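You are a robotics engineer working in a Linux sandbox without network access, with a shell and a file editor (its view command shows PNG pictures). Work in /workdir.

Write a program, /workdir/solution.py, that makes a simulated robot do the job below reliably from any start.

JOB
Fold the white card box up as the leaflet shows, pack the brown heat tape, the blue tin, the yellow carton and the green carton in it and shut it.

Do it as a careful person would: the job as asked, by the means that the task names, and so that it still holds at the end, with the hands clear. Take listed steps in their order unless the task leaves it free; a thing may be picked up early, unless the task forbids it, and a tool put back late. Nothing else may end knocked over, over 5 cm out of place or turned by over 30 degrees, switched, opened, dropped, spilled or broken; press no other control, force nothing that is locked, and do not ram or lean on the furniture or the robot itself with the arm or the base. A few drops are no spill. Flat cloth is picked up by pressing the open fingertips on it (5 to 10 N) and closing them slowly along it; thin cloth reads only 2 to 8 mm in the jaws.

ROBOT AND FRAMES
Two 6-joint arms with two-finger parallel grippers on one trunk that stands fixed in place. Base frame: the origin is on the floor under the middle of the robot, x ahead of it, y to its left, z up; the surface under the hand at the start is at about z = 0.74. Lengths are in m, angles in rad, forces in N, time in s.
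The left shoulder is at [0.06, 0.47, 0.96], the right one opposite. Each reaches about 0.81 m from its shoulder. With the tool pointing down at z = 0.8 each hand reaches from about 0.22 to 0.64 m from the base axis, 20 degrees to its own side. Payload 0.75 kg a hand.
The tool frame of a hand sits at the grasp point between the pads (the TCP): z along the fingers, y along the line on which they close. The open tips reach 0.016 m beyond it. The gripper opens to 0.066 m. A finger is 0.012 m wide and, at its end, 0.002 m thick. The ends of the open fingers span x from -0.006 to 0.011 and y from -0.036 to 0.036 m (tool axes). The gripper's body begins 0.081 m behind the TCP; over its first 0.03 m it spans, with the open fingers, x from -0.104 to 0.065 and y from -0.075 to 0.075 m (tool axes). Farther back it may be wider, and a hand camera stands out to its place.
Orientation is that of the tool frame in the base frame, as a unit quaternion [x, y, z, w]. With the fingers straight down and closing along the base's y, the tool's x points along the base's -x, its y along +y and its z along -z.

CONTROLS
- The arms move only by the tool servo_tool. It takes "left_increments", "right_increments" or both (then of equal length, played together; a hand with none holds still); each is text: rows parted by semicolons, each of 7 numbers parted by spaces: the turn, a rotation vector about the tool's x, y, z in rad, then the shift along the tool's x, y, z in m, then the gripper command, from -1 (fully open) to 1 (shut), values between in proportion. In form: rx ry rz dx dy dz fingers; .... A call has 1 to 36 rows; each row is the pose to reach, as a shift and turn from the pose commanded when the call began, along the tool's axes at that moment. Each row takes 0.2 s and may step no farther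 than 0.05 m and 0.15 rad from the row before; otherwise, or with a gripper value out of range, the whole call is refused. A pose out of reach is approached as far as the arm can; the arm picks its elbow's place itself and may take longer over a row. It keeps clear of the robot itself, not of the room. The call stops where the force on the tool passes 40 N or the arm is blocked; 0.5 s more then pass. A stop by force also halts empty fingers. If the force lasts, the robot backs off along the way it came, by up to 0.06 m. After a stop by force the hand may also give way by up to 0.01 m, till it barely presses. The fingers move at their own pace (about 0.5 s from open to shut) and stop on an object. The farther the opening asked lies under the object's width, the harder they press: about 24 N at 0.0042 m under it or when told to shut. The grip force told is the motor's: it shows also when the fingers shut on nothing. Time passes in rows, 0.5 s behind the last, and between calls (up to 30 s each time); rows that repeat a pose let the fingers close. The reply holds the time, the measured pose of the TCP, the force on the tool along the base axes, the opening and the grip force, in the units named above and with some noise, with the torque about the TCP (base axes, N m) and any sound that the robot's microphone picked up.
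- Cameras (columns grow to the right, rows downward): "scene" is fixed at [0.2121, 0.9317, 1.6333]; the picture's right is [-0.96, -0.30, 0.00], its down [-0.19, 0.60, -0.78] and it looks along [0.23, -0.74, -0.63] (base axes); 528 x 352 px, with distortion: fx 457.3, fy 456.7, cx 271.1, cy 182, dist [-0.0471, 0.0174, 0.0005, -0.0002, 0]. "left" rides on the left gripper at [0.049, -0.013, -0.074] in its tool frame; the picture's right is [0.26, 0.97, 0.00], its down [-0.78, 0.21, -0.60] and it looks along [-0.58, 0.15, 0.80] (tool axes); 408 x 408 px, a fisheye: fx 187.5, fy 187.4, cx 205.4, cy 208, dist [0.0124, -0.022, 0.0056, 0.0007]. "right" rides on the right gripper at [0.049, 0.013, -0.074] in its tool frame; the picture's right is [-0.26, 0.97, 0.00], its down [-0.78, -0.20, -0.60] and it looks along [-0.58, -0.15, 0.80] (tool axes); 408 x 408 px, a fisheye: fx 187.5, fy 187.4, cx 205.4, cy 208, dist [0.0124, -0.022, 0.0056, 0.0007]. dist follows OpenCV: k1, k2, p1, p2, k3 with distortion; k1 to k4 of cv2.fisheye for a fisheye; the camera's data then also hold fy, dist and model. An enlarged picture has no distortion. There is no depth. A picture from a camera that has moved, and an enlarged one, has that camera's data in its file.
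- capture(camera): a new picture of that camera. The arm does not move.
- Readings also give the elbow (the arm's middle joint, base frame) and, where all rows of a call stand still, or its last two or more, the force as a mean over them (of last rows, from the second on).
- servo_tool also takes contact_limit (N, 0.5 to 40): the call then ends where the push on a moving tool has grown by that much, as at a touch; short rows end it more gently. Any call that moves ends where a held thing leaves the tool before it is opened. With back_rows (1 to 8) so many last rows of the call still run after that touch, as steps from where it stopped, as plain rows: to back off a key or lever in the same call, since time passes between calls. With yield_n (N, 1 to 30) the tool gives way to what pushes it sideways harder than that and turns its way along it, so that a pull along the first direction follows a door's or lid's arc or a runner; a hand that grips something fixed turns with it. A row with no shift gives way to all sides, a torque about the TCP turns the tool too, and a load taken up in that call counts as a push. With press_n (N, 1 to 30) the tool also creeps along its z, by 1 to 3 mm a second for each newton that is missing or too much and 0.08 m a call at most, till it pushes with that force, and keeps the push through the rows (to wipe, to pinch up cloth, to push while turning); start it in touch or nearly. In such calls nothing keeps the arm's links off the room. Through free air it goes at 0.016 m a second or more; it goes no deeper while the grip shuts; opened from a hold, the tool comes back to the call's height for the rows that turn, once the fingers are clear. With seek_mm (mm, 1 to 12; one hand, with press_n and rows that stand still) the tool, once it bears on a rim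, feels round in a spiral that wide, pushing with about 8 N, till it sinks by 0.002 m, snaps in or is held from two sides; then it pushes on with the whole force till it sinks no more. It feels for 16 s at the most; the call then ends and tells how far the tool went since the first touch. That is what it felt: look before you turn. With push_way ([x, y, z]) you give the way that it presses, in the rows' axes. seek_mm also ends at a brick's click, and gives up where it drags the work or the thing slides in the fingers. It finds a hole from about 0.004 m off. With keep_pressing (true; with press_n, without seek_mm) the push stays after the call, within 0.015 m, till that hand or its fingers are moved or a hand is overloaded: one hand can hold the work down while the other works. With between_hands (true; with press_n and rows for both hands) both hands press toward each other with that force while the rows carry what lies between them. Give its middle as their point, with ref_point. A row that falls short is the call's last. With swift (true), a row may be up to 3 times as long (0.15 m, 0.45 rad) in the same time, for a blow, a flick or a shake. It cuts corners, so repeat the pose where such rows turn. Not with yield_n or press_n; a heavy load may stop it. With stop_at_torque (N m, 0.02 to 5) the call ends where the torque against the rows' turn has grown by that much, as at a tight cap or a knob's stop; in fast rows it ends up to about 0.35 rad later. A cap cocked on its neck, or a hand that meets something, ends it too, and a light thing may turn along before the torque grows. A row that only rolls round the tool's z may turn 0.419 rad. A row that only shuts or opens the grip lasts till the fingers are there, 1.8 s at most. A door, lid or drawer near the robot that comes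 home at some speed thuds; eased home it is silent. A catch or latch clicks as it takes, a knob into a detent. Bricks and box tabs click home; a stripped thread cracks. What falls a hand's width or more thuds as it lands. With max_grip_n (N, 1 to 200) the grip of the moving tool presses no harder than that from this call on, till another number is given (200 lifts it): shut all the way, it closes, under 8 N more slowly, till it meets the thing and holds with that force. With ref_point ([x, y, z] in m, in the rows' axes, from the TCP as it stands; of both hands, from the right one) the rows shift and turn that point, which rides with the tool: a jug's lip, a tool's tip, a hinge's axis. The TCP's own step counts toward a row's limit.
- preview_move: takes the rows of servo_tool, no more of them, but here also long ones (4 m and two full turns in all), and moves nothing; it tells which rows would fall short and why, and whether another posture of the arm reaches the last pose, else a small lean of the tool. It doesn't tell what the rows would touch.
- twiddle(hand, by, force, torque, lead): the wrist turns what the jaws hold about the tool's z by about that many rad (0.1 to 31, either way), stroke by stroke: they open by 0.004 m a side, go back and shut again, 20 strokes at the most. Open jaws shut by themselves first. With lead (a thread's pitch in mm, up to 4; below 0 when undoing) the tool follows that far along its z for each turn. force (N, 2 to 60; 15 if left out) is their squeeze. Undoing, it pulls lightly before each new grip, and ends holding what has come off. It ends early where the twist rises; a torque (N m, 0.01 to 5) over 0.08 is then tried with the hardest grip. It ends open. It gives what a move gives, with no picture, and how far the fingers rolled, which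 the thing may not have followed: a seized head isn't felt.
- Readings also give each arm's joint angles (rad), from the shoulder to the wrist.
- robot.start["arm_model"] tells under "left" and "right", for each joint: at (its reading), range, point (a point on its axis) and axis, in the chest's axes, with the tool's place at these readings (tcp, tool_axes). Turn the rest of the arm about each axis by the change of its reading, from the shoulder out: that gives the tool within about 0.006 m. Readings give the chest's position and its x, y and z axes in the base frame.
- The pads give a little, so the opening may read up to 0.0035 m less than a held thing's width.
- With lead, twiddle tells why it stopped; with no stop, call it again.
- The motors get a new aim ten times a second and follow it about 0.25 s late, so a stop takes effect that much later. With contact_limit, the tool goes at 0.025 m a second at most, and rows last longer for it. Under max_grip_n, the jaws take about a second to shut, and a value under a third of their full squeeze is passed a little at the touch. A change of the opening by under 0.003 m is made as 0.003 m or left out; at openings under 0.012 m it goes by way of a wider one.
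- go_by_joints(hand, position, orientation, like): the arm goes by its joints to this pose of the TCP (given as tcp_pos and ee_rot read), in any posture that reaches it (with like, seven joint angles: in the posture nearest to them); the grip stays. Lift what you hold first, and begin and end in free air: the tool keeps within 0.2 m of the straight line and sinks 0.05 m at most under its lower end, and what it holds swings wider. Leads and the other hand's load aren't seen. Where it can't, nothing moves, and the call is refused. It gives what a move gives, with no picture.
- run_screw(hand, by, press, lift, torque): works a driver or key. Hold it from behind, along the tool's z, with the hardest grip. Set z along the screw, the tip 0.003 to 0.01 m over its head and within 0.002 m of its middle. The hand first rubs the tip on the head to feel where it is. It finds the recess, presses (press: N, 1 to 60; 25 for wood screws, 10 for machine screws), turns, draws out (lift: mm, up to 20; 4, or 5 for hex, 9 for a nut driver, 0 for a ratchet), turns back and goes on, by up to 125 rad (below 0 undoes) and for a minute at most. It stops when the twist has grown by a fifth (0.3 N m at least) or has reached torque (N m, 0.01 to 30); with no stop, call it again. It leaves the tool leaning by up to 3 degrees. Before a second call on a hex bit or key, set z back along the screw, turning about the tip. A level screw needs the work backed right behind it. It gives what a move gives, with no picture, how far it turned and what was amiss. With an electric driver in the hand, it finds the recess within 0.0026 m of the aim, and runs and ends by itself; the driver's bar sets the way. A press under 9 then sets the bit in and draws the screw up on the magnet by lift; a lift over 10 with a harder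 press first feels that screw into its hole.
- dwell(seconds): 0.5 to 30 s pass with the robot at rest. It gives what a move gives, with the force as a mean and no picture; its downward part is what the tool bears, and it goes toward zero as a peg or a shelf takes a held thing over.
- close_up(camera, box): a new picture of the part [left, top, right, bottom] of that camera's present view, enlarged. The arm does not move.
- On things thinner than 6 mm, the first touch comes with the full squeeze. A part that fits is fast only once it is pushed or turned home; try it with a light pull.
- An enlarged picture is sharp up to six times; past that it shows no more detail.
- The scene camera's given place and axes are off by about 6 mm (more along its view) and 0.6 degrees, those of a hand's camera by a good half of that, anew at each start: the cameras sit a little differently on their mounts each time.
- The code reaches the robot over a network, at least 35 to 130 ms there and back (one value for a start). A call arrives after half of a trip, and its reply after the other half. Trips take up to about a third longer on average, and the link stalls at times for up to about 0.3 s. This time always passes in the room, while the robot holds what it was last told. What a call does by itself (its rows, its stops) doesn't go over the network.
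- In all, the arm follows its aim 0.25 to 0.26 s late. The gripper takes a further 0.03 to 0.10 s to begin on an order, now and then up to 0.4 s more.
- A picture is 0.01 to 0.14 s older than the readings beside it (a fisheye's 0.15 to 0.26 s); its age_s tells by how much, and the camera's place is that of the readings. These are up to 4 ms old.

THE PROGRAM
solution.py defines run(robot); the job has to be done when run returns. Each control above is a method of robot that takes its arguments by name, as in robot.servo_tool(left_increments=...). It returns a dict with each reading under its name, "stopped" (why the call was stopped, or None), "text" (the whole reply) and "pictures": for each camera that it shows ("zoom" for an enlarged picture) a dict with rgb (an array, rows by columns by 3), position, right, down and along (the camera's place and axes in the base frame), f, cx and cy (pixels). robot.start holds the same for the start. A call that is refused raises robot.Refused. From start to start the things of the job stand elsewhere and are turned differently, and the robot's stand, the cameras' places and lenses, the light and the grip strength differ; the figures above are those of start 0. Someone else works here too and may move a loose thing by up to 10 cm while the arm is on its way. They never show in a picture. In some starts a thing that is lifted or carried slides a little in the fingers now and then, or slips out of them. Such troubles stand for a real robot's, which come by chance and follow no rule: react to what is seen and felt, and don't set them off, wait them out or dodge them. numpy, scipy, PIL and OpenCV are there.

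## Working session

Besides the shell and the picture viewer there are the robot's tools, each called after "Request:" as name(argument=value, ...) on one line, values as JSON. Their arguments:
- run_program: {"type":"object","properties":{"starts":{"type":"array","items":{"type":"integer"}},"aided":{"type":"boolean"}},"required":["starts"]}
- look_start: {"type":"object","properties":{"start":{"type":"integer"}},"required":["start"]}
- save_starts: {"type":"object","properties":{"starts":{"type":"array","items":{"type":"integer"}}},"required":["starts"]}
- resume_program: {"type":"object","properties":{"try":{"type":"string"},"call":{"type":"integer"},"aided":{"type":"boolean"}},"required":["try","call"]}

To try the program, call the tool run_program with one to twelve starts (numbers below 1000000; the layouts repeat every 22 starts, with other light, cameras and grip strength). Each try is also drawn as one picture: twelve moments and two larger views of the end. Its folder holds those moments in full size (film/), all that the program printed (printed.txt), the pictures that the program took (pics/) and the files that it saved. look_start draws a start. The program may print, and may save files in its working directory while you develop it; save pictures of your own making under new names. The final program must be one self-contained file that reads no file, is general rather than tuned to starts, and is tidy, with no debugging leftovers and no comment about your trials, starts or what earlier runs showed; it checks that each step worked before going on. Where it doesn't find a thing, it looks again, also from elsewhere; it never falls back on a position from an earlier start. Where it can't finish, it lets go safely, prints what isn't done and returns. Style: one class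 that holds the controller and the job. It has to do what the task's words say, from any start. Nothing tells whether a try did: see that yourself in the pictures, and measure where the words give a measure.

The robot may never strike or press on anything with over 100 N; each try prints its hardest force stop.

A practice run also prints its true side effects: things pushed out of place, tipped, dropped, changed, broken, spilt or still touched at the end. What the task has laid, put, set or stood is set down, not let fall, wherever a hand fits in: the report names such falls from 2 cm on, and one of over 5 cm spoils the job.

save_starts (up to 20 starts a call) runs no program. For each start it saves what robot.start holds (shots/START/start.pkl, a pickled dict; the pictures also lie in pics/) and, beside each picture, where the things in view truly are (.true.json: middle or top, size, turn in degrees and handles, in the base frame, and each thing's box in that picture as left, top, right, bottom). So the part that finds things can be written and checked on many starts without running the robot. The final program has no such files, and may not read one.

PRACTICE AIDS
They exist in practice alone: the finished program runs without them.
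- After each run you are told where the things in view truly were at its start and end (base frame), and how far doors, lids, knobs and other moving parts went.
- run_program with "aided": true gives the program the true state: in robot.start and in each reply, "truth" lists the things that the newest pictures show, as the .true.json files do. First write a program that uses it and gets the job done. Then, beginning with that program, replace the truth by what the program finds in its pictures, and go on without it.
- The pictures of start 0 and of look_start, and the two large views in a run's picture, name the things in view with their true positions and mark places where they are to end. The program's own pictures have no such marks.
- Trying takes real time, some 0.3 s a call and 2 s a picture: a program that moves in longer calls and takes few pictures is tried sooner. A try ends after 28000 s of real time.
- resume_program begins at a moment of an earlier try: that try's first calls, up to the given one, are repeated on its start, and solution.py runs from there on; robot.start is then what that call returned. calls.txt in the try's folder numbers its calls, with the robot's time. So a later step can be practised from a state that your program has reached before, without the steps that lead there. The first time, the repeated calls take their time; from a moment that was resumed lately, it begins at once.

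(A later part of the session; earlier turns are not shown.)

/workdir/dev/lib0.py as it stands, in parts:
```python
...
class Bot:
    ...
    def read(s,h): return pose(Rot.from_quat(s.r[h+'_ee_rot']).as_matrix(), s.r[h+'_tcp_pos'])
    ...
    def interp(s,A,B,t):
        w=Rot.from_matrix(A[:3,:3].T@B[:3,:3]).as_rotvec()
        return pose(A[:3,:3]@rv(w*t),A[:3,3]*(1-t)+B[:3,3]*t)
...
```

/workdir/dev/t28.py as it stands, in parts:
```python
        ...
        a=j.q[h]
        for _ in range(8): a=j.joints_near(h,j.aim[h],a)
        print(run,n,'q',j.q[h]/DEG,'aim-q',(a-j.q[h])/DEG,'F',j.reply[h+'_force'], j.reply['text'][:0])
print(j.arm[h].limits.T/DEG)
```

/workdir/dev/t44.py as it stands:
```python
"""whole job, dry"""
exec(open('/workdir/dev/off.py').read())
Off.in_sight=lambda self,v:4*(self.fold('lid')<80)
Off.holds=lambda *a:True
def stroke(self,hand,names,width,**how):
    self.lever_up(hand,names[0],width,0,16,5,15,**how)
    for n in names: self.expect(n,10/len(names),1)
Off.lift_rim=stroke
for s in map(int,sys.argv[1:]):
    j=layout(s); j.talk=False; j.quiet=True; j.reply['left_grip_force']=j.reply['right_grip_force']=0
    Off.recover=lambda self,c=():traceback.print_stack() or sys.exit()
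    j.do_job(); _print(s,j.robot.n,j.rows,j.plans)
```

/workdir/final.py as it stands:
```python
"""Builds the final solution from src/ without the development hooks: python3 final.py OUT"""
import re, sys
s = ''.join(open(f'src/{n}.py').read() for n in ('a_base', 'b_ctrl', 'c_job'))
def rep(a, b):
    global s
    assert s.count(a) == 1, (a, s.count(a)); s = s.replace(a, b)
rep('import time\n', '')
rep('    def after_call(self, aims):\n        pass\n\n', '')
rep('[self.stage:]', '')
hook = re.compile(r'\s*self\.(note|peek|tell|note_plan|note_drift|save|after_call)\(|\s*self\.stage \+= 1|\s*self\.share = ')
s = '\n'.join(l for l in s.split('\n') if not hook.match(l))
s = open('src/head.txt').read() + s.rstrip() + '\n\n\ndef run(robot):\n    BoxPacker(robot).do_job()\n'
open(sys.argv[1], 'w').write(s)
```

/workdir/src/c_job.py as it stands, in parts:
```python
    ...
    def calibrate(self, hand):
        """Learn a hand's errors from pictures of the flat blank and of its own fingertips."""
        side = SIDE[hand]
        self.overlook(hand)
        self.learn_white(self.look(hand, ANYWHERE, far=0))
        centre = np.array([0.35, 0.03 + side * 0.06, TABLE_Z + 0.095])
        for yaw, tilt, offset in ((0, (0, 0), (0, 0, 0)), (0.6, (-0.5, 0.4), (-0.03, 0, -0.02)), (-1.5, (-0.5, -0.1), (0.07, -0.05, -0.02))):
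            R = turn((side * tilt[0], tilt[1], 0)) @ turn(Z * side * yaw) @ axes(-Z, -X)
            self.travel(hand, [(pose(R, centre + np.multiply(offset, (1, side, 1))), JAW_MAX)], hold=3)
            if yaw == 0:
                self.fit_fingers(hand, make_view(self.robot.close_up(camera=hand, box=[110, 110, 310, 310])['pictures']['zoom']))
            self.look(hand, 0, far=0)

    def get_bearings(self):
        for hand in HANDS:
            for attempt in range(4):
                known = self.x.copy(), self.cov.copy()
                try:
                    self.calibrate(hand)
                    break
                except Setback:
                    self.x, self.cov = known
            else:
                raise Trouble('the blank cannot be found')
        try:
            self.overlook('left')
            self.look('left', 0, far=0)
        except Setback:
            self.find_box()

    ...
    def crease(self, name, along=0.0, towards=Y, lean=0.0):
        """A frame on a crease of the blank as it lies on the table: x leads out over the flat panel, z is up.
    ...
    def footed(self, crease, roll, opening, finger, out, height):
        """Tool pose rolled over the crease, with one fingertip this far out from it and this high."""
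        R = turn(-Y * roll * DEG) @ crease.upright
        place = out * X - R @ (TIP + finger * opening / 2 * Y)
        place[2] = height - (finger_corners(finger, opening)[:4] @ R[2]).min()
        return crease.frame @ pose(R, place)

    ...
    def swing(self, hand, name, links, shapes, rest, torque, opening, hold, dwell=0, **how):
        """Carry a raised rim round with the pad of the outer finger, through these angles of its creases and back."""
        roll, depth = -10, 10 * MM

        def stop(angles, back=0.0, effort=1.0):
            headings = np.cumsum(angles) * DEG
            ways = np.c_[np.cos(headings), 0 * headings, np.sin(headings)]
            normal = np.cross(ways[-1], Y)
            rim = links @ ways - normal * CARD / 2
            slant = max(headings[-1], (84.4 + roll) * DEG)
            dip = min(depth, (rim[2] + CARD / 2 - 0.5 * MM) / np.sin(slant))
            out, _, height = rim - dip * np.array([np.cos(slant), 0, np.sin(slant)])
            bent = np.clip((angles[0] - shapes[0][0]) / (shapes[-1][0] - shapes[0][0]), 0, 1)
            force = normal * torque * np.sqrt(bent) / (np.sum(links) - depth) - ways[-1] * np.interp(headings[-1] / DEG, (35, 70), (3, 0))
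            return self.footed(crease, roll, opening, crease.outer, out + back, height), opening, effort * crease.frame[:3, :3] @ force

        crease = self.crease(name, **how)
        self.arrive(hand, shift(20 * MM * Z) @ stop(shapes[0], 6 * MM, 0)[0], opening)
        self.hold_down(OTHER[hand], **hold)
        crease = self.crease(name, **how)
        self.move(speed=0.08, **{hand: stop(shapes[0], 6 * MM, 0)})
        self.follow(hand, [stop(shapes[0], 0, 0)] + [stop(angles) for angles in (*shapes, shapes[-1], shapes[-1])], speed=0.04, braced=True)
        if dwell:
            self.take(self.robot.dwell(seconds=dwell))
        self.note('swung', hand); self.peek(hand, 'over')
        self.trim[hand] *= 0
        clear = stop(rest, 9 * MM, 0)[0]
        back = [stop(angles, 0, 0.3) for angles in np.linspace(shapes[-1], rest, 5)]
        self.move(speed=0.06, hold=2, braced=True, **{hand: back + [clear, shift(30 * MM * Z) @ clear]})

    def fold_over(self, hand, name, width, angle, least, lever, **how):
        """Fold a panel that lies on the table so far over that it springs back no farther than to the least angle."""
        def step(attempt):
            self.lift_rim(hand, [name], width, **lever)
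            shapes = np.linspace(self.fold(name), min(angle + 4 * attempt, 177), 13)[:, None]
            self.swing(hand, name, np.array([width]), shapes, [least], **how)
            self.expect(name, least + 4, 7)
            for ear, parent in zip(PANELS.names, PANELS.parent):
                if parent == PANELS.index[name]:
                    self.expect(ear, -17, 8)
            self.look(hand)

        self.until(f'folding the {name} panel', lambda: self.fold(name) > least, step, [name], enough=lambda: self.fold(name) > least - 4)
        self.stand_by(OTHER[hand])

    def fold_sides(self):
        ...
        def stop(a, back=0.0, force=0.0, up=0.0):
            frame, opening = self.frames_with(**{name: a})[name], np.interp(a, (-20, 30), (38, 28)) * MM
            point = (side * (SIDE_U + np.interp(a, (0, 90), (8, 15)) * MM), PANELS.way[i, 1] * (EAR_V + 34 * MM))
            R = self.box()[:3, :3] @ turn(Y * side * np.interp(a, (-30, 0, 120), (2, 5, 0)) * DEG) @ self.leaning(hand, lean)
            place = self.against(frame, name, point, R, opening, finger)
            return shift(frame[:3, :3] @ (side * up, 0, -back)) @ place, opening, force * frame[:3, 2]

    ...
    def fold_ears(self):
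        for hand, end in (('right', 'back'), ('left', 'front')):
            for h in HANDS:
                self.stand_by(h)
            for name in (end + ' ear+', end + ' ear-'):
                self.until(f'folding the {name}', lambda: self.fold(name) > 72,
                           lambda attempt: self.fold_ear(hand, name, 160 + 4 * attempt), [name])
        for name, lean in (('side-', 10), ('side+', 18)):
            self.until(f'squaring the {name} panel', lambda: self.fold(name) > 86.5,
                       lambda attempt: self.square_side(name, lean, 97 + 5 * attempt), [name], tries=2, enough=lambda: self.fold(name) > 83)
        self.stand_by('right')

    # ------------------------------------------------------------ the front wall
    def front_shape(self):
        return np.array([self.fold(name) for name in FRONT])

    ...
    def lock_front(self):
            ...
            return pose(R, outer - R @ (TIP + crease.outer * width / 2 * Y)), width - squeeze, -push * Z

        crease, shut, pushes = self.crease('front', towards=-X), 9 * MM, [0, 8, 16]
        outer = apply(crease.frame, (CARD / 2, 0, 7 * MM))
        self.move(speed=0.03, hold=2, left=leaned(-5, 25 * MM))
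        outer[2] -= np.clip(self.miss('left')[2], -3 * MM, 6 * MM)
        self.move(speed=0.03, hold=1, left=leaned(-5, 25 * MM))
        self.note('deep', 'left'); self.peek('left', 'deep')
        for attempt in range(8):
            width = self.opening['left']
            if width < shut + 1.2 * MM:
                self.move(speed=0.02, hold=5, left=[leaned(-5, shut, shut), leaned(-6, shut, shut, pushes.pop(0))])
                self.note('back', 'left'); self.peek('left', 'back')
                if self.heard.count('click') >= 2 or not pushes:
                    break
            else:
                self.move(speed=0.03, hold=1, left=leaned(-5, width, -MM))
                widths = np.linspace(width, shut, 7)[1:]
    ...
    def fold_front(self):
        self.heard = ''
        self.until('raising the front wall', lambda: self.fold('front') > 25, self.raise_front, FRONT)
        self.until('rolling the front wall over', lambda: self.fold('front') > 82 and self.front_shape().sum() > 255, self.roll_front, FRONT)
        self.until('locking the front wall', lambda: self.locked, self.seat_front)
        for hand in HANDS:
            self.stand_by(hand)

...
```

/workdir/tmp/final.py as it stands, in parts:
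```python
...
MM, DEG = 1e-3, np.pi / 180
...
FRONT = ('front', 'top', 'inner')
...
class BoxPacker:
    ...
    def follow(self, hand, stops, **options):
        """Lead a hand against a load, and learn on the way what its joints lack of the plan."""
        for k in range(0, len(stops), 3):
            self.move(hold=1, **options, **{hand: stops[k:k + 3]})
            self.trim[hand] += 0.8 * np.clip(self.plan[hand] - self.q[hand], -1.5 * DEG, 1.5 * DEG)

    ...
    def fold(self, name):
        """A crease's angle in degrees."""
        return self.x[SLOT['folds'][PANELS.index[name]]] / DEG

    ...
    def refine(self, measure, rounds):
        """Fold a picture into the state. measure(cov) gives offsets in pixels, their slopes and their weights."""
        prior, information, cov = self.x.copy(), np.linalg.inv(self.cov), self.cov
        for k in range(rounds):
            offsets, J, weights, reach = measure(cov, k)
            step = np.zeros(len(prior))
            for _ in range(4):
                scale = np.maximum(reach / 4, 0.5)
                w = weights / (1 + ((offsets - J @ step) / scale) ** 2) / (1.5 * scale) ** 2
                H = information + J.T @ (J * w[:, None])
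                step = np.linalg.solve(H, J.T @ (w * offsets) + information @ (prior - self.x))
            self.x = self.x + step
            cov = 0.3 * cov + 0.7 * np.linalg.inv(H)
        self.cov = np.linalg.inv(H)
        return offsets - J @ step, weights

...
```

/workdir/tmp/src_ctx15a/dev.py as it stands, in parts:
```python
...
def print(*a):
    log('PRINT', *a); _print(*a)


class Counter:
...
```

```bash
cd /workdir; cat > dev/lint.py <<'E'
import ast,sys,builtins,collections,re
src=open(sys.argv[1]).read(); t=ast.parse(src)
names=collections.Counter(n.id for n in ast.walk(t) if isinstance(n,ast.Name) and isinstance(n.ctx,ast.Load))
attrs=collections.Counter(n.attr for n in ast.walk(t) if isinstance(n,ast.Attribute) and isinstance(n.ctx,ast.Load))
cls=[n for n in t.body if isinstance(n,ast.ClassDef) and n.name=='BoxPacker'][0]
meth=[f.name for f in cls.body if isinstance(f,ast.FunctionDef)]
print('dup methods',[m for m,c in collections.Counter(meth).items() if c>1])
print('unused methods',[m for m in meth if not attrs[m]])
sa=lambda ctx:{n.attr for n in ast.walk(cls) if isinstance(n,ast.Attribute) and isinstance(n.value,ast.Name) and n.value.id=='self' and isinstance(n.ctx,ctx)}
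print('undefined self attrs',sa(ast.Load)-sa(ast.Store)-set(meth)); print('unread attrs',sa(ast.Store)-sa(ast.Load))
top=[n.name for n in t.body if isinstance(n,(ast.FunctionDef,ast.ClassDef))]+[m.id for n in t.body if isinstance(n,ast.Assign) for m in ast.walk(n) if isinstance(m,ast.Name) and isinstance(m.ctx,ast.Store)]
top+=[(a.asname or a.name) for n in t.body if isinstance(n,(ast.Import,ast.ImportFrom)) for a in n.names]
print('unused top',[n for n in top if not names[n]])
for f in [n for n in t.body if isinstance(n,ast.FunctionDef)]+[f for f in cls.body if isinstance(f,ast.FunctionDef)]:
    st={n.id for n in ast.walk(f) if isinstance(n,ast.Name) and isinstance(n.ctx,ast.Store)}|{n.arg for n in ast.walk(f) if isinstance(n,ast.arg)}|{n.name for n in ast.walk(f) if n is not f and isinstance(n,(ast.FunctionDef,ast.ExceptHandler)) and n.name}
    ld={n.id for n in ast.walk(f) if isinstance(n,ast.Name) and isinstance(n.ctx,ast.Load)}
    if st-ld-{'_'}: print('unused in',f.name,st-ld-{'_'})
    u=ld-st-set(top)-set(dir(builtins))
    if u: print('UNDEFINED in',f.name,u)
print([i+1 for i,l in enumerate(src.split('\n')) if len(l)>136])
E
python3 dev/lint.py tmp/final.py; (time python3 dev/t44.py 0 17) 2>&1 | tail -8; grep -n "#" tmp/final.py
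```

```text
dup methods []
unused methods ['__init__']
undefined self attrs set()
unread attrs set()
unused top ['run']
unused in fit_fingers {'cov'}
unused in rim_pixels {'self'}
unused in leaning {'self'}
unused in get_bearings {'attempt'}
unused in footed {'self'}
unused in against {'self'}
unused in raise_front {'attempt'}
unused in roll_front {'attempt'}
unused in lock_front {'attempt'}
unused in raise_back {'attempt'}
unused in grasp {'self'}
unused in bring {'attempt'}
[1090, 1284, 1292, 1312, 1397, 1507, 1756]
The box is folded, packed and shut.
0 392 2987 ['br l 98 l12>12 c2', 'bl l 109 l12>12 c11', 'SHOVE ye r -137 l27>27 c15', 'ye l 86 l24>24 c12', 'gr r -101 l18>18 c23']
The box is folded, packed and shut.
17 398 3033 ['SHOVE gr r -204 l9>9 c3', 'br l 92 l12>12 c1', 'bl l 104 l12>12 c10', 'SHOVE ye l 118 l27>27 c15', 'ye r -128 l30>24 c49', 'gr r -54 l12>12 c22']

real	0m19.312s
user	0m19.291s
sys	0m0.072s
22:# ---------------------------------------------------------------- poses
83:# ---------------------------------------------------------------- arms
163:# ---------------------------------------------------------------- cameras
244:# ---------------------------------------------------------------- the box
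413:# ---------------------------------------------------------------- the things to pack
455:# ---------------------------------------------------------------- what is estimated from pictures
503:    # ------------------------------------------------------------ kinematics with the estimated errors
544:    # ------------------------------------------------------------ moving
681:    # ------------------------------------------------------------ seeing
971:    # ------------------------------------------------------------ getting about
1041:    # ------------------------------------------------------------ trying till it has worked
1114:    # ------------------------------------------------------------ sliding the box
1186:    # ------------------------------------------------------------ working at a crease
1330:    # ------------------------------------------------------------ pushing at a panel that stands free
1400:    # ------------------------------------------------------------ the front wall
1512:    # ------------------------------------------------------------ the back wall and the lid
1632:    # ------------------------------------------------------------ the things to pack
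1891:    # ------------------------------------------------------------ the job
```

```bash
cd /workdir; python3 - <<'E'
p='src/c_job.py'; s=open(p).read()
def rep(a,b):
    global s
    assert s.count(a)==1,(a,s.count(a)); s=s.replace(a,b)
rep("""            for attempt in range(4):
                known""","""            for _ in range(4):
                known""")
rep("""        for attempt in range(8):
            width""","""        for _ in range(8):
            width""")
rep("""        for yaw, tilt, offset in ((0, (0, 0), (0, 0, 0)), (0.6, (-0.5, 0.4), (-0.03, 0, -0.02)), (-1.5, (-0.5, -0.1), (0.07, -0.05, -0.02))):
""","""        for yaw, tilt, offset in ((0, (0, 0), (0, 0, 0)), (0.6, (-0.5, 0.4), (-0.03, 0, -0.02)),
                                  (-1.5, (-0.5, -0.1), (0.07, -0.05, -0.02))):
""")
rep("""            return self.footed(crease, roll, opening, crease.outer, out + back, height), opening, effort * crease.frame[:3, :3] @ force
""","""            place = self.footed(crease, roll, opening, crease.outer, out + back, height)
            return place, opening, effort * crease.frame[:3, :3] @ force
""")
rep("""            force = normal * torque * np.sqrt(bent) / (np.sum(links) - depth) - ways[-1] * np.interp(headings[-1] / DEG, (35, 70), (3, 0))
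""","""            inward = np.interp(headings[-1] / DEG, (35, 70), (3, 0))
            force = normal * torque * np.sqrt(bent) / (np.sum(links) - depth) - ways[-1] * inward
""")
rep("""        self.follow(hand, [stop(shapes[0], 0, 0)] + [stop(angles) for angles in (*shapes, shapes[-1], shapes[-1])], speed=0.04, braced=True)
""","""        stops = [stop(shapes[0], 0, 0)] + [stop(angles) for angles in (*shapes, shapes[-1], shapes[-1])]
        self.follow(hand, stops, speed=0.04, braced=True)
""")
rep("""lambda: self.fold(name) > least, step, [name], enough=lambda: self.fold(name) > least - 4)
""","""lambda: self.fold(name) > least, step, [name],
                   enough=lambda: self.fold(name) > least - 4)
""")
rep("""97 + 5 * attempt), [name], tries=2, enough=lambda: self.fold(name) > 83)
""","""97 + 5 * attempt), [name],
                       tries=2, enough=lambda: self.fold(name) > 83)
""")
rep("""self.front_shape().sum() > 255, self.roll_front, FRONT)
""","""self.front_shape().sum() > 255,
                   self.roll_front, FRONT)
""")
open(p,'w').write(s)
E
python3 final.py solution.py; python3 -m py_compile solution.py; python3 dev/lint.py solution.py | tail -3; python3 dev/t44.py 3 2>&1 | tail -3; cp -r src tmp/src_ctx16a; cp solution.py tmp/solution_v1.py
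```

```text
unused in grasp {'self'}
unused in bring {'attempt'}
[1763]
The box is folded, packed and shut.
3 398 3011 ['SHOVE bl l 84 l9>9 c3', 'SHOVE gr r -161 l9>9 c3', 'br l 96 l12>12 c2', 'bl l 86 l12>12 c8', 'ye l 96 l30>24 c23', 'gr r 254 l12>12 c18']
```

Request:
run_program(starts=[61,62,63,64,65,66,67,68,69,70,71,72], aided=false)

```text
start 61: the program ran to its end; ended at 1143 s after 546 calls; force stops 0; side effects: none; picture: runs/085_start61/film.png
truly, at the start (base frame, m): white card box middle [0.327, 0.089, 0.741], turned 143.0 degrees; brown heat tape middle [0.541, 0.21, 0.748], turned -47.0 degrees; white card box inside top [0.326, 0.087, 0.743], turned 143.0 degrees; blue tin middle [0.561, 0.11, 0.748], turned -15.0 degrees; yellow carton middle [0.554, 0.027, 0.748], turned -128.0 degrees; green carton middle [0.501, -0.15, 0.748], turned -54.0 degrees; white card box left lid wing middle [0.291, -0.109, 0.741], turned to 0.0 degrees (shut 90.0, open 0.0); white card box wall top middle [0.396, 0.179, 0.741], turned to -0.0 degrees (shut 90.0, open 0.0); white card box front wall middle [0.382, 0.161, 0.741], turned to -0.0 degrees (shut 90.0, open 0.0); white card box inner wall middle [0.409, 0.196, 0.741], turned to 0.0 degrees (shut 90.0, open 0.0); white card box left back ear middle [0.352, -0.044, 0.741], turned to 0.0 degrees (shut 90.0, open 0.0); white card box right front ear middle [0.303, 0.223, 0.741], turned to 0.0 degrees (shut 90.0, open 0.0); white card box lid middle [0.22, -0.051, 0.741], turned to -0.0 degrees (shut 90.0, open 0.0); white card box left front ear middle [0.463, 0.101, 0.741], turned to -0.0 degrees (shut 90.0, open 0.0); white card box right side middle [0.247, 0.15, 0.741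], turned to 0.0 degrees (shut 90.0, open 0.0); white card box back wall middle [0.272, 0.017, 0.741], turned to -0.0 degrees (shut 90.0, open 0.0)
truly, at the end (base frame, m): white card box middle [0.382, 0.078, 0.741], turned 176.0 degrees; white card box inside top [0.382, 0.076, 0.743], turned 176.0 degrees; yellow carton middle [0.348, 0.05, 0.751], turned -95.0 degrees; green carton middle [0.411, 0.047, 0.751], turned -93.0 degrees; folded pink t-shirt middle [0.401, 0.394, 0.771], turned -89.0 degrees; folded grey t-shirt middle [0.398, 0.397, 0.75], turned -91.0 degrees; brass thumb nut middle [0.275, -0.313, 0.773], turned -90.0 degrees; foam ring middle [0.393, -0.435, 0.768], turned -90.0 degrees; foam ring middle [0.317, -0.435, 0.768], turned -90.0 degrees; large sealer lid middle [0.406, -0.435, 0.752], turned to 180.0 degrees (shut 0.0, open 180.0); large vacuum sealer middle [0.303, -0.435, 0.758], turned -90.0 degrees; new heater bar middle [0.503, -0.435, 0.746], turned -90.0 degrees; new rubber strip middle [0.548, -0.435, 0.747], turned -90.0 degrees; white card box wall top middle [0.387, 0.146, 0.78], turned to 87.9 degrees (shut 90.0, open 0.0); white card box front wall middle [0.388, 0.15, 0.761], turned to 89.2 degrees (shut 90.0, open 0.0); white card box inner wall middle [0.387, 0.143, 0.761], turned to 91.0 degrees (shut 90.0, open 0.0)
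truly, parts that move: white card box left lid wing turns from 90 (shut) to 0 (open) degrees: 0 at the start, -0.1 to 172 on the way, 95.6 at the end; white card box wall top turns from 90 (shut) to 0 (open) degrees: -0 at the start, -0 to 97.8 on the way, 87.9 at the end; white card box front wall turns from 90 (shut) to 0 (open) degrees: -0 at the start, -0.2 to 90.7 on the way, 89.2 at the end; white card box inner wall turns from 90 (shut) to 0 (open) degrees: 0 at the start, -0.1 to 109.5 on the way, 91 at the end; white card box left back ear turns from 90 (shut) to 0 (open) degrees: 0 at the start, -34.5 to 164.5 on the way, 89.2 at the end; white card box right front ear turns from 90 (shut) to 0 (open) degrees: 0 at the start, -51 to 164.1 on the way, 89.5 at the end; white card box lid turns from 90 (shut) to 0 (open) degrees: -0 at the start, -0.2 to 92.8 on the way, 92.2 at the end; white card box left front ear turns from 90 (shut) to 0 (open) degrees: -0 at the start, -34.6 to 167 on the way, 89.5 at the end
The box is folded, packed and shut.

start 62: the program ran to its end; ended at 1227 s after 552 calls; force stops 0; side effects: none; picture: runs/085_start62/film.png
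truly, at the start (base frame, m): white card box middle [0.318, 0.023, 0.741], turned -174.0 degrees; brown heat tape middle [0.543, 0.113, 0.748], turned 85.0 degrees; white card box inside top [0.318, 0.021, 0.743], turned -174.0 degrees; blue tin middle [0.547, -0.08, 0.748], turned -9.0 degrees; yellow carton middle [0.498, 0.007, 0.748], turned 21.0 degrees; green carton middle [0.493, -0.179, 0.748], turned 95.0 degrees; white card box wall top middle [0.306, 0.135, 0.741], turned to 0.0 degrees (shut 90.0, open 0.0); white card box front wall middle [0.308, 0.113, 0.741], turned to -0.0 degrees (shut 90.0, open 0.0); white card box inner wall middle [0.304, 0.157, 0.741], turned to 0.0 degrees (shut 90.0, open 0.0); white card box left front ear middle [0.408, 0.125, 0.741], turned to 0.0 degrees (shut 90.0, open 0.0); white card box right front ear middle [0.208, 0.103, 0.741], turned to 0.0 degrees (shut 90.0, open 0.0); white card box left side middle [0.418, 0.034, 0.741], turned to 0.0 degrees (shut 90.0, open 0.0); white card box right side middle [0.218, 0.012, 0.741], turned to 0.0 degrees (shut 90.0, open 0.0); white card box lid middle [0.337, -0.152, 0.741], turned to 0.0 degrees (shut 90.0, open 0.0); white card box back wall middle [0.328, -0.067, 0.741], turned to -0.0 degrees (shut 90.0, open 0.0); white card box right lid wing middle [0.247, -0.165, 0.741], turned to 0.0 degrees (shut 90.0, open 0.0)
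truly, at the end (base frame, m): white card box middle [0.385, 0.073, 0.741], turned 175.0 degrees; white card box inside top [0.384, 0.071, 0.743], turned 175.0 degrees; blue tin middle [0.417, 0.101, 0.751], turned -25.0 degrees; yellow carton middle [0.351, 0.045, 0.751], turned 85.0 degrees; green carton middle [0.414, 0.04, 0.751], turned 86.0 degrees; folded pink t-shirt middle [0.351, 0.394, 0.771], turned -89.0 degrees; folded grey t-shirt middle [0.348, 0.397, 0.75], turned -91.0 degrees; foam ring middle [0.343, -0.435, 0.768], turned -90.0 degrees; large sealer lid middle [0.356, -0.435, 0.752], turned to 180.0 degrees (shut 0.0, open 180.0); brass thumb nut middle [0.225, -0.313, 0.773], turned -90.0 degrees; new heater bar middle [0.453, -0.435, 0.746], turned -90.0 degrees; foam ring middle [0.267, -0.435, 0.768], turned -90.0 degrees; large vacuum sealer middle [0.253, -0.435, 0.758], turned -90.0 degrees; new rubber strip middle [0.498, -0.435, 0.747], turned -90.0 degrees; white card box wall top middle [0.391, 0.141, 0.78], turned to 88.9 degrees (shut 90.0, open 0.0); leaflet middle [0.637, -0.465, 0.873], turned -90.0 degrees
truly, parts that move: white card box wall top turns from 90 (shut) to 0 (open) degrees: 0 at the start, 0 to 97.8 on the way, 88.9 at the end; white card box front wall turns from 90 (shut) to 0 (open) degrees: -0 at the start, -0.2 to 90.8 on the way, 89.2 at the end; white card box inner wall turns from 90 (shut) to 0 (open) degrees: 0 at the start, 0 to 110 on the way, 90 at the end; white card box left front ear turns from 90 (shut) to 0 (open) degrees: 0 at the start, -70.3 to 172 on the way, 89.5 at the end; white card box right front ear turns from 90 (shut) to 0 (open) degrees: 0 at the start, -62.3 to 166 on the way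, 89.5 at the end; white card box left side turns from 90 (shut) to 0 (open) degrees: 0 at the start, 0 to 158.1 on the way, 91.6 at the end; white card box right side turns from 90 (shut) to 0 (open) degrees: 0 at the start, 0 to 155.4 on the way, 90.5 at the end; white card box lid turns from 90 (shut) to 0 (open) degrees: 0 at the start, -0.2 to 93.5 on the way, 93.4 at the end
packing the blue tin: it has been moved
The box is folded, packed and shut.

start 63: the program ran to its end; ended at 1298 s after 593 calls; force stops 0; side effects: none; picture: runs/085_start63/film.png
truly, at the start (base frame, m): white card box middle [0.384, 0.063, 0.741], turned 175.0 degrees; brown heat tape middle [0.638, 0.34, 0.748], turned -9.0 degrees; white card box inside top [0.384, 0.061, 0.743], turned 175.0 degrees; blue tin middle [0.532, 0.215, 0.748], turned 147.0 degrees; yellow carton middle [0.556, 0.033, 0.748], turned 67.0 degrees; green carton middle [0.542, -0.163, 0.748], turned 3.0 degrees; white card box lid middle [0.367, -0.113, 0.741], turned to 0.0 degrees (shut 90.0, open 0.0); white card box right lid wing middle [0.277, -0.107, 0.741], turned to 0.0 degrees (shut 90.0, open 0.0); white card box back wall middle [0.375, -0.028, 0.741], turned to -0.0 degrees (shut 90.0, open 0.0); white card box inner wall middle [0.397, 0.197, 0.741], turned to 0.0 degrees (shut 90.0, open 0.0); white card box wall top middle [0.394, 0.175, 0.741], turned to 0.0 degrees (shut 90.0, open 0.0); white card box lid flap middle [0.36, -0.193, 0.741], turned to 0.0 degrees (shut 90.0, open 0.0); white card box right back ear middle [0.276, -0.018, 0.741], turned to 0.0 degrees (shut 90.0, open 0.0); white card box front wall middle [0.392, 0.153, 0.741], turned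 to -0.0 degrees (shut 90.0, open 0.0); white card box left lid wing middle [0.458, -0.124, 0.741], turned to 0.0 degrees (shut 90.0, open 0.0); brass thumb nut middle [0.275, -0.263, 0.773], turned -90.0 degrees
truly, at the end (base frame, m): white card box middle [0.385, 0.073, 0.741], turned 175.0 degrees; white card box inside top [0.385, 0.071, 0.743], turned 175.0 degrees; yellow carton middle [0.35, 0.044, 0.751], turned 85.0 degrees; green carton middle [0.413, 0.039, 0.751], turned 85.0 degrees; folded pink t-shirt middle [0.401, 0.444, 0.771], turned -89.0 degrees; foam ring middle [0.393, -0.385, 0.768], turned -90.0 degrees; folded grey t-shirt middle [0.398, 0.447, 0.75], turned -91.0 degrees; foam ring middle [0.317, -0.385, 0.768], turned -90.0 degrees; large sealer lid middle [0.406, -0.385, 0.752], turned to 180.0 degrees (shut 0.0, open 180.0); large vacuum sealer middle [0.303, -0.385, 0.758], turned -90.0 degrees; brass thumb nut middle [0.275, -0.263, 0.773], turned -90.0 degrees; new heater bar middle [0.503, -0.385, 0.746], turned -90.0 degrees; new rubber strip middle [0.548, -0.385, 0.747], turned -90.0 degrees; brass thumb nut middle [0.275, -0.507, 0.773], turned -90.0 degrees; white card box wall top middle [0.39, 0.141, 0.78], turned to 88.5 degrees (shut 90.0, open 0.0); white card box front wall middle [0.391, 0.145, 0.761], turned to 89.2 degrees (shut 90.0, open 0.0)
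truly, parts that move: white card box lid turns from 90 (shut) to 0 (open) degrees: 0 at the start, -0.2 to 93.4 on the way, 93.4 at the end; white card box right lid wing turns from 90 (shut) to 0 (open) degrees: 0 at the start, 0 to 172 on the way, 90.4 at the end; white card box back wall turns from 90 (shut) to 0 (open) degrees: -0 at the start, -0.3 to 90.7 on the way, 86.7 at the end; white card box inner wall turns from 90 (shut) to 0 (open) degrees: 0 at the start, 0 to 110.7 on the way, 90.4 at the end; white card box wall top turns from 90 (shut) to 0 (open) degrees: 0 at the start, 0 to 97.6 on the way, 88.5 at the end; white card box lid flap turns from 90 (shut) to 0 (open) degrees: 0 at the start, 0 to 133.6 on the way, 85.8 at the end; white card box right back ear turns from 90 (shut) to 0 (open) degrees: 0 at the start, -63.8 to 162.7 on the way, 89.3 at the end; white card box front wall turns from 90 (shut) to 0 (open) degrees: -0 at the start, -0.1 to 90.8 on the way, 89.2 at the end
The box is folded, packed and shut.

start 64: the program ran to its end; ended at 1241 s after 602 calls; force stops 0; side effects: none; picture: runs/085_start64/film.png
truly, at the start (base frame, m): white card box middle [0.44, 0.133, 0.741], turned 170.0 degrees; brown heat tape middle [0.61, 0.216, 0.748], turned -148.0 degrees; white card box inside top [0.44, 0.132, 0.743], turned 170.0 degrees; blue tin middle [0.605, 0.127, 0.748], turned -100.0 degrees; yellow carton middle [0.585, -0.074, 0.748], turned 180.0 degrees; green carton middle [0.542, -0.164, 0.748], turned -42.0 degrees; white card box front wall middle [0.455, 0.223, 0.741], turned to -0.0 degrees (shut 90.0, open 0.0); white card box wall top middle [0.459, 0.245, 0.741], turned to 0.0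 degrees (shut 90.0, open 0.0); white card box inner wall middle [0.463, 0.266, 0.741], turned to 0.0 degrees (shut 90.0, open 0.0); white card box right front ear middle [0.357, 0.241, 0.741], turned to 0.0 degrees (shut 90.0, open 0.0); white card box right side middle [0.341, 0.151, 0.741], turned to 0.0 degrees (shut 90.0, open 0.0); folded pink t-shirt middle [0.451, 0.394, 0.771], turned -89.0 degrees; white card box left front ear middle [0.555, 0.206, 0.741], turned to 0.0 degrees (shut 90.0, open 0.0); folded grey t-shirt middle [0.448, 0.398, 0.75], turned -91.0 degrees; white card box left side middle [0.539, 0.116, 0.741], turned to 0.0 degrees (shut 90.0, open 0.0); white card box back wall middle [0.424, 0.044, 0.741], turned to -0.0 degrees (shut 90.0, open 0.0)
truly, at the end (base frame, m): white card box middle [0.386, 0.074, 0.741], turned 173.0 degrees; white card box inside top [0.385, 0.072, 0.743], turned 173.0 degrees; blue tin middle [0.419, 0.098, 0.751], turned -144.0 degrees; yellow carton middle [0.352, 0.046, 0.751], turned -96.0 degrees; green carton middle [0.413, 0.036, 0.751], turned -97.0 degrees; brass thumb nut middle [0.325, -0.313, 0.773], turned -90.0 degrees; folded pink t-shirt middle [0.451, 0.394, 0.771], turned -89.0 degrees; folded grey t-shirt middle [0.448, 0.398, 0.75], turned -91.0 degrees; foam ring middle [0.367, -0.435, 0.768], turned -90.0 degrees; foam ring middle [0.443, -0.435, 0.768], turned -90.0 degrees; large vacuum sealer middle [0.353, -0.435, 0.758], turned -90.0 degrees; large sealer lid middle [0.456, -0.435, 0.752], turned to 180.0 degrees (shut 0.0, open 180.0); new heater bar middle [0.553, -0.435, 0.746], turned -90.0 degrees; new rubber strip middle [0.598, -0.435, 0.747], turned -90.0 degrees; white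 card box wall top middle [0.394, 0.142, 0.78], turned to 88.2 degrees (shut 90.0, open 0.0); white card box front wall middle [0.394, 0.145, 0.761], turned to 89.2 degrees (shut 90.0, open 0.0)
truly, parts that move: white card box front wall turns from 90 (shut) to 0 (open) degrees: -0 at the start, -0.1 to 90.7 on the way, 89.2 at the end; white card box wall top turns from 90 (shut) to 0 (open) degrees: 0 at the start, 0 to 97.7 on the way, 88.2 at the end; white card box inner wall turns from 90 (shut) to 0 (open) degrees: 0 at the start, 0 to 106.6 on the way, 90.8 at the end; white card box right front ear turns from 90 (shut) to 0 (open) degrees: 0 at the start, -51.2 to 162.6 on the way, 89.5 at the end; white card box right side turns from 90 (shut) to 0 (open) degrees: 0 at the start, 0 to 152.2 on the way, 88.8 at the end; white card box left front ear turns from 90 (shut) to 0 (open) degrees: 0 at the start, -58 to 165.4 on the way, 89.5 at the end; white card box left side turns from 90 (shut) to 0 (open) degrees: 0 at the start, 0 to 154.7 on the way, 90.2 at the end; white card box back wall turns from 90 (shut) to 0 (open) degrees: -0 at the start, -0.7 to 90.7 on the way, 86.7 at the end
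The box is folded, packed and shut.

start 65: the program ran to its end; ended at 1125 s after 517 calls; force stops 0; side effects: none; picture: runs/085_start65/film.png
truly, at the start (base frame, m): white card box middle [0.418, 0.12, 0.741], turned 166.0 degrees; brown heat tape middle [0.607, 0.108, 0.748], turned -92.0 degrees; white card box inside top [0.417, 0.118, 0.743], turned 166.0 degrees; blue tin middle [0.586, 0.038, 0.748], turned -105.0 degrees; yellow carton middle [0.495, -0.154, 0.748], turned -140.0 degrees; green carton middle [0.587, -0.13, 0.748], turned 71.0 degrees; white card box lid flap middle [0.354, -0.13, 0.741], turned to 0.0 degrees (shut 90.0, open 0.0); white card box lid middle [0.374, -0.051, 0.741], turned to 0.0 degrees (shut 90.0, open 0.0); white card box right lid wing middle [0.285, -0.031, 0.741], turned to 0.0 degrees (shut 90.0, open 0.0); brass thumb nut middle [0.325, -0.313, 0.773], turned -90.0 degrees; white card box left lid wing middle [0.462, -0.076, 0.741], turned to 0.0 degrees (shut 90.0, open 0.0); white card box back wall middle [0.395, 0.032, 0.741], turned to -0.0 degrees (shut 90.0, open 0.0); white card box right back ear middle [0.298, 0.058, 0.741], turned to 0.0 degrees (shut 90.0, open 0.0); white card box right side middle [0.32, 0.145, 0.741], turned to 0.0 degrees (shut 90.0, open 0.0); white card box right front ear middle [0.343, 0.234, 0.741], turned to 0.0 degrees (shut 90.0, open 0.0); white card box left back ear middle [0.493, 0.008, 0.741], turned to 0.0 degrees (shut 90.0, open 0.0)
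truly, at the end (base frame, m): white card box middle [0.379, 0.075, 0.741], turned 175.0 degrees; brown heat tape middle [0.351, 0.106, 0.751], turned -132.0 degrees; white card box inside top [0.379, 0.073, 0.743], turned 175.0 degrees; blue tin middle [0.414, 0.103, 0.751], turned -160.0 degrees; yellow carton middle [0.345, 0.044, 0.751], turned -95.0 degrees; green carton middle [0.408, 0.041, 0.751], turned 86.0 degrees; brass thumb nut middle [0.325, -0.313, 0.773], turned -90.0 degrees; folded pink t-shirt middle [0.451, 0.394, 0.771], turned -89.0 degrees; folded grey t-shirt middle [0.448, 0.397, 0.75], turned -91.0 degrees; foam ring middle [0.367, -0.435, 0.768], turned -90.0 degrees; foam ring middle [0.443, -0.435, 0.768], turned -90.0 degrees; large vacuum sealer middle [0.353, -0.435, 0.758], turned -90.0 degrees; large sealer lid middle [0.456, -0.435, 0.752], turned to 180.0 degrees (shut 0.0, open 180.0); new heater bar middle [0.553, -0.435, 0.746], turned -90.0 degrees; new rubber strip middle [0.598, -0.435, 0.747], turned -90.0 degrees; white card box wall top middle [0.385, 0.143, 0.78], turned to 88.5 degrees (shut 90.0, open 0.0)
truly, parts that move: white card box lid flap turns from 90 (shut) to 0 (open) degrees: 0 at the start, 0 to 130.1 on the way, 86 at the end; white card box lid turns from 90 (shut) to 0 (open) degrees: 0 at the start, -0.2 to 93.2 on the way, 93.2 at the end; white card box right lid wing turns from 90 (shut) to 0 (open) degrees: 0 at the start, 0 to 172 on the way, 90.2 at the end; white card box left lid wing turns from 90 (shut) to 0 (open) degrees: 0 at the start, 0 to 172 on the way, 96 at the end; white card box back wall turns from 90 (shut) to 0 (open) degrees: -0 at the start, -0.3 to 91 on the way, 86.8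 at the end; white card box right back ear turns from 90 (shut) to 0 (open) degrees: 0 at the start, -60 to 163 on the way, 89.4 at the end; white card box right side turns from 90 (shut) to 0 (open) degrees: 0 at the start, 0 to 154.8 on the way, 90 at the end; white card box right front ear turns from 90 (shut) to 0 (open) degrees: 0 at the start, -60 to 165.1 on the way, 89.5 at the end
The box is folded, packed and shut.

start 66: the program ran to its end; ended at 1429 s after 629 calls; force stops 0; side effects: none; picture: runs/085_start66/film.png
truly, at the start (base frame, m): white card box middle [0.398, 0.046, 0.741], turned 152.0 degrees; brown heat tape middle [0.617, 0.249, 0.748], turned -152.0 degrees; white card box inside top [0.397, 0.044, 0.743], turned 152.0 degrees; blue tin middle [0.586, 0.148, 0.748], turned -76.0 degrees; yellow carton middle [0.558, -0.007, 0.748], turned 86.0 degrees; green carton middle [0.551, -0.087, 0.748], turned -101.0 degrees; white card box right front ear middle [0.351, 0.174, 0.741], turned to 0.0 degrees (shut 90.0, open 0.0); white card box inner wall middle [0.461, 0.166, 0.741], turned to 0.0 degrees (shut 90.0, open 0.0); white card box wall top middle [0.45, 0.146, 0.741], turned to 0.0 degrees (shut 90.0, open 0.0); white card box front wall middle [0.44, 0.126, 0.741], turned to -0.0 degrees (shut 90.0, open 0.0); white card box lid middle [0.316, -0.11, 0.741], turned to -0.0 degrees (shut 90.0, open 0.0); white card box back wall middle [0.356, -0.035, 0.741], turned to -0.0 degrees (shut 90.0, open 0.0); white card box right side middle [0.309, 0.093, 0.741], turned to 0.0 degrees (shut 90.0, open 0.0); white card box left lid wing middle [0.396, -0.155, 0.741], turned to 0.0 degrees (shut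 90.0, open 0.0); white card box right lid wing middle [0.235, -0.07, 0.741], turned to 0.0 degrees (shut 90.0, open 0.0); white card box left back ear middle [0.445, -0.08, 0.741], turned to 0.0 degrees (shut 90.0, open 0.0)
truly, at the end (base frame, m): white card box middle [0.381, 0.065, 0.741], turned 175.0 degrees; white card box inside top [0.381, 0.063, 0.743], turned 175.0 degrees; yellow carton middle [0.348, 0.039, 0.751], turned 85.0 degrees; green carton middle [0.408, 0.037, 0.751], turned -94.0 degrees; foam ring middle [0.367, -0.385, 0.768], turned -90.0 degrees; folded pink t-shirt middle [0.451, 0.444, 0.771], turned -89.0 degrees; brass thumb nut middle [0.325, -0.263, 0.773], turned -90.0 degrees; foam ring middle [0.443, -0.385, 0.768], turned -90.0 degrees; large vacuum sealer middle [0.353, -0.385, 0.758], turned -90.0 degrees; folded grey t-shirt middle [0.448, 0.447, 0.75], turned -91.0 degrees; large sealer lid middle [0.456, -0.385, 0.752], turned to 180.0 degrees (shut 0.0, open 180.0); brass thumb nut middle [0.325, -0.507, 0.773], turned -90.0 degrees; new heater bar middle [0.553, -0.385, 0.746], turned -90.0 degrees; new rubber strip middle [0.598, -0.385, 0.747], turned -90.0 degrees; white card box wall top middle [0.387, 0.133, 0.78], turned to 87.1 degrees (shut 90.0, open 0.0); white card box front wall middle [0.387, 0.137, 0.761], turned to 89.2 degrees (shut 90.0, open 0.0)
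truly, parts that move: white card box right front ear turns from 90 (shut) to 0 (open) degrees: 0 at the start, -37.3 to 164.8 on the way, 89.5 at the end; white card box inner wall turns from 90 (shut) to 0 (open) degrees: 0 at the start, 0 to 109.2 on the way, 91.8 at the end; white card box wall top turns from 90 (shut) to 0 (open) degrees: 0 at the start, 0 to 97.4 on the way, 87.1 at the end; white card box front wall turns from 90 (shut) to 0 (open) degrees: -0 at the start, -0.1 to 90.7 on the way, 89.2 at the end; white card box lid turns from 90 (shut) to 0 (open) degrees: -0 at the start, -0.5 to 93.3 on the way, 93.3 at the end; white card box back wall turns from 90 (shut) to 0 (open) degrees: -0 at the start, -0.3 to 90.7 on the way, 86.7 at the end; white card box right side turns from 90 (shut) to 0 (open) degrees: 0 at the start, 0 to 148.6 on the way, 88.7 at the end; white card box left lid wing turns from 90 (shut) to 0 (open) degrees: 0 at the start, 0 to 172 on the way, 94.1 at the end
The box is folded, packed and shut.

start 67: the program ran to its end; ended at 1142 s after 544 calls; force stops 0; side effects: none; picture: runs/085_start67/film.png
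truly, at the start (base frame, m): white card box middle [0.35, 0.114, 0.741], turned 151.0 degrees; brown heat tape middle [0.553, 0.242, 0.748], turned -51.0 degrees; white card box inside top [0.35, 0.113, 0.743], turned 151.0 degrees; blue tin middle [0.555, 0.134, 0.748], turned 142.0 degrees; yellow carton middle [0.472, -0.051, 0.748], turned -15.0 degrees; green carton middle [0.47, -0.153, 0.748], turned 83.0 degrees; white card box left lid wing middle [0.343, -0.086, 0.741], turned to 0.0 degrees (shut 90.0, open 0.0); white card box left back ear middle [0.394, -0.013, 0.741], turned to 0.0 degrees (shut 90.0, open 0.0); white card box lid middle [0.265, -0.04, 0.741], turned to -0.0 degrees (shut 90.0, open 0.0); white card box lid flap middle [0.225, -0.11, 0.741], turned to 0.0 degrees (shut 90.0, open 0.0); white card box back wall middle [0.306, 0.035, 0.741], turned to -0.0 degrees (shut 90.0, open 0.0); brass thumb nut middle [0.275, -0.263, 0.773], turned -90.0 degrees; white card box left side middle [0.438, 0.065, 0.741], turned to 0.0 degrees (shut 90.0, open 0.0); white card box right lid wing middle [0.184, 0.003, 0.741], turned to 0.0 degrees (shut 90.0, open 0.0); white card box right back ear middle [0.219, 0.085, 0.741], turned to 0.0 degrees (shut 90.0, open 0.0); white card box right front ear middle [0.307, 0.243, 0.741], turned to 0.0 degrees (shut 90.0, open 0.0)
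truly, at the end (base frame, m): white card box middle [0.387, 0.072, 0.741], turned 174.0 degrees; white card box inside top [0.387, 0.071, 0.743], turned 174.0 degrees; yellow carton middle [0.353, 0.043, 0.751], turned -96.0 degrees; green carton middle [0.417, 0.039, 0.751], turned 84.0 degrees; folded pink t-shirt middle [0.401, 0.444, 0.771], turned -89.0 degrees; foam ring middle [0.393, -0.385, 0.768], turned -90.0 degrees; folded grey t-shirt middle [0.398, 0.448, 0.75], turned -91.0 degrees; foam ring middle [0.317, -0.385, 0.768], turned -90.0 degrees; large sealer lid middle [0.406, -0.385, 0.752], turned to 180.0 degrees (shut 0.0, open 180.0); large vacuum sealer middle [0.303, -0.385, 0.758], turned -90.0 degrees; brass thumb nut middle [0.275, -0.263, 0.773], turned -90.0 degrees; new heater bar middle [0.503, -0.385, 0.746], turned -90.0 degrees; new rubber strip middle [0.548, -0.385, 0.747], turned -90.0 degrees; brass thumb nut middle [0.275, -0.507, 0.773], turned -90.0 degrees; white card box wall top middle [0.394, 0.141, 0.78], turned to 86.2 degrees (shut 90.0, open 0.0); white card box front wall middle [0.394, 0.144, 0.761], turned to 89.2 degrees (shut 90.0, open 0.0)
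truly, parts that move: white card box left lid wing turns from 90 (shut) to 0 (open) degrees: 0 at the start, 0 to 172 on the way, 95.8 at the end; white card box left back ear turns from 90 (shut) to 0 (open) degrees: 0 at the start, -33.7 to 167.2 on the way, 89.2 at the end; white card box lid turns from 90 (shut) to 0 (open) degrees: -0 at the start, -0.3 to 92.9 on the way, 92.8 at the end; white card box lid flap turns from 90 (shut) to 0 (open) degrees: 0 at the start, 0 to 128.1 on the way, 86.2 at the end; white card box back wall turns from 90 (shut) to 0 (open) degrees: -0 at the start, -0.3 to 90.7 on the way, 86.6 at the end; white card box left side turns from 90 (shut) to 0 (open) degrees: 0 at the start, 0 to 147.8 on the way, 88.9 at the end; white card box right lid wing turns from 90 (shut) to 0 (open) degrees: 0 at the start, 0 to 172 on the way, 89.4 at the end; white card box right back ear turns from 90 (shut) to 0 (open) degrees: 0 at the start, -43.4 to 162.9 on the way, 89.2 at the end
The box is folded, packed and shut.

start 68: the program ran to its end; ended at 1203 s after 467 calls; force stops 2, the hardest at 40 N; side effects: spares box inner is still touched; picture: runs/085_start68/film.png
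truly, at the start (base frame, m): white card box middle [0.352, 0.134, 0.741], turned 164.0 degrees; brown heat tape middle [0.574, 0.191, 0.748], turned -129.0 degrees; white card box inside top [0.352, 0.132, 0.743], turned 164.0 degrees; blue tin middle [0.549, 0.085, 0.748], turned -55.0 degrees; yellow carton middle [0.557, -0.014, 0.748], turned -149.0 degrees; green carton middle [0.562, -0.1, 0.748], turned 28.0 degrees; white card box inner wall middle [0.39, 0.264, 0.741], turned to 0.0 degrees (shut 90.0, open 0.0); white card box left lid wing middle [0.39, -0.063, 0.741], turned to 0.0 degrees (shut 90.0, open 0.0); white card box wall top middle [0.384, 0.243, 0.741], turned to 0.0 degrees (shut 90.0, open 0.0); white card box lid middle [0.303, -0.035, 0.741], turned to 0.0 degrees (shut 90.0, open 0.0); white card box front wall middle [0.377, 0.221, 0.741], turned to -0.0 degrees (shut 90.0, open 0.0); white card box lid flap middle [0.281, -0.113, 0.741], turned to 0.0 degrees (shut 90.0, open 0.0); white card box left front ear middle [0.474, 0.194, 0.741], turned to 0.0 degrees (shut 90.0, open 0.0); white card box left back ear middle [0.424, 0.02, 0.741], turned to 0.0 degrees (shut 90.0, open 0.0); white card box back wall middle [0.327, 0.047, 0.741], turned to -0.0 degrees (shut 90.0, open 0.0); white card box right front ear middle [0.281, 0.25, 0.741], turned to 0.0 degrees (shut 90.0, open 0.0)
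truly, at the end (base frame, m): white card box middle [0.161, 0.381, 0.706], turned 92.0 degrees; brown heat tape middle [0.574, 0.191, 0.748], turned -129.0 degrees; blue tin middle [0.568, 0.089, 0.748], turned -55.0 degrees; yellow carton middle [0.557, -0.014, 0.748], turned -149.0 degrees; green carton middle [0.562, -0.1, 0.748], turned 28.0 degrees; folded pink t-shirt middle [0.401, 0.444, 0.771], turned -89.0 degrees; foam ring middle [0.393, -0.385, 0.768], turned -90.0 degrees; folded grey t-shirt middle [0.398, 0.448, 0.75], turned -91.0 degrees; foam ring middle [0.317, -0.385, 0.768], turned -90.0 degrees; large sealer lid middle [0.406, -0.385, 0.752], turned to 180.0 degrees (shut 0.0, open 180.0); large vacuum sealer middle [0.303, -0.385, 0.758], turned -90.0 degrees; brass thumb nut middle [0.275, -0.263, 0.773], turned -90.0 degrees; new heater bar middle [0.503, -0.385, 0.746], turned -90.0 degrees; white card box wall top middle [0.205, 0.386, 0.796], turned to 50.2 degrees (shut 90.0, open 0.0); white card box front wall middle [0.21, 0.385, 0.775], turned to 52.6 degrees (shut 90.0, open 0.0); white card box inner wall middle [0.189, 0.385, 0.785], turned to 75.8 degrees (shut 90.0, open 0.0)
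truly, parts that move: white card box inner wall turns from 90 (shut) to 0 (open) degrees: 0 at the start, 0 to 131.9 on the way, 75.8 at the end; white card box left lid wing turns from 90 (shut) to 0 (open) degrees: 0 at the start, 0 to 0.3 on the way, 0.3 at the end; white card box wall top turns from 90 (shut) to 0 (open) degrees: 0 at the start, 0 to 94.1 on the way, 50.2 at the end; white card box lid turns from 90 (shut) to 0 (open) degrees: 0 at the start, -1.3 to 0.4 on the way, -1.3 at the end; white card box front wall turns from 90 (shut) to 0 (open) degrees: -0 at the start, -0.2 to 91.5 on the way, 52.6 at the end; white card box lid flap turns from 90 (shut) to 0 (open) degrees: 0 at the start, 0 to 0.3 on the way, 0.2 at the end; white card box left front ear turns from 90 (shut) to 0 (open) degrees: 0 at the start, -32.2 to 167.9 on the way, 90.7 at the end; white card box left back ear turns from 90 (shut) to 0 (open) degrees: 0 at the start, -32.2 to 165.4 on the way, 89.2 at the end
rolling the front wall over: stopped in row 7 (left hand): the force on the tool passed its limit at 40 N (the readings are from after the stop); the commanded pose is now the measured one
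folding the front wall: rolling the front wall over did not work
rolling the front wall over: stopped in row 7 (left hand): the force on the tool passed its limit at 40 N (the readings are from after the stop); the commanded pose is now the measured one
folding the front wall: the box cannot be found
folding the front wall: the box cannot be found
Not done: folding the front wall, folding the back wall and the lid, packing, shutting the box

start 69: the program ran to its end; ended at 1202 s after 574 calls; force stops 0; side effects: none; picture: runs/085_start69/film.png
truly, at the start (base frame, m): white card box middle [0.328, 0.158, 0.741], turned -169.0 degrees; brown heat tape middle [0.544, 0.257, 0.748], turned -73.0 degrees; white card box inside top [0.328, 0.157, 0.743], turned -169.0 degrees; blue tin middle [0.514, 0.136, 0.748], turned -29.0 degrees; yellow carton middle [0.548, 0.042, 0.748], turned 96.0 degrees; green carton middle [0.522, -0.09, 0.748], turned 74.0 degrees; white card box lid flap middle [0.379, -0.094, 0.741], turned to 0.0 degrees (shut 90.0, open 0.0); white card box lid middle [0.363, -0.014, 0.741], turned to 0.0 degrees (shut 90.0, open 0.0); white card box right lid wing middle [0.274, -0.035, 0.741], turned to 0.0 degrees (shut 90.0, open 0.0); white card box left lid wing middle [0.453, 0.001, 0.741], turned to 0.0 degrees (shut 90.0, open 0.0); white card box back wall middle [0.346, 0.069, 0.741], turned to -0.0 degrees (shut 90.0, open 0.0); white card box right back ear middle [0.247, 0.05, 0.741], turned to 0.0 degrees (shut 90.0, open 0.0); brass thumb nut middle [0.275, -0.263, 0.773], turned -90.0 degrees; white card box front wall middle [0.31, 0.247, 0.741], turned to -0.0 degrees (shut 90.0, open 0.0);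 white card box wall top middle [0.305, 0.269, 0.741], turned to 0.0 degrees (shut 90.0, open 0.0); white card box left front ear middle [0.408, 0.268, 0.741], turned to 0.0 degrees (shut 90.0, open 0.0)
truly, at the end (base frame, m): white card box inside top [0.381, 0.067, 0.743], turned 176.0 degrees; yellow carton middle [0.347, 0.041, 0.751], turned 85.0 degrees; green carton middle [0.409, 0.034, 0.751], turned 85.0 degrees; folded pink t-shirt middle [0.401, 0.444, 0.771], turned -89.0 degrees; foam ring middle [0.393, -0.385, 0.768], turned -90.0 degrees; folded grey t-shirt middle [0.398, 0.447, 0.75], turned -91.0 degrees; foam ring middle [0.317, -0.385, 0.768], turned -90.0 degrees; large sealer lid middle [0.406, -0.385, 0.752], turned to 180.0 degrees (shut 0.0, open 180.0); large vacuum sealer middle [0.303, -0.385, 0.758], turned -90.0 degrees; brass thumb nut middle [0.275, -0.263, 0.773], turned -90.0 degrees; new heater bar middle [0.503, -0.385, 0.746], turned -90.0 degrees; new rubber strip middle [0.548, -0.385, 0.747], turned -90.0 degrees; white card box wall top middle [0.387, 0.137, 0.78], turned to 88.5 degrees (shut 90.0, open 0.0); white card box front wall middle [0.387, 0.14, 0.761], turned to 89.2 degrees (shut 90.0, open 0.0); white card box inner wall middle [0.386, 0.133, 0.761], turned to 90.5 degrees (shut 90.0, open 0.0); white card box lid flap middle [0.386, 0.129, 0.766], turned to 86.2 degrees (shut 90.0, open 0.0)
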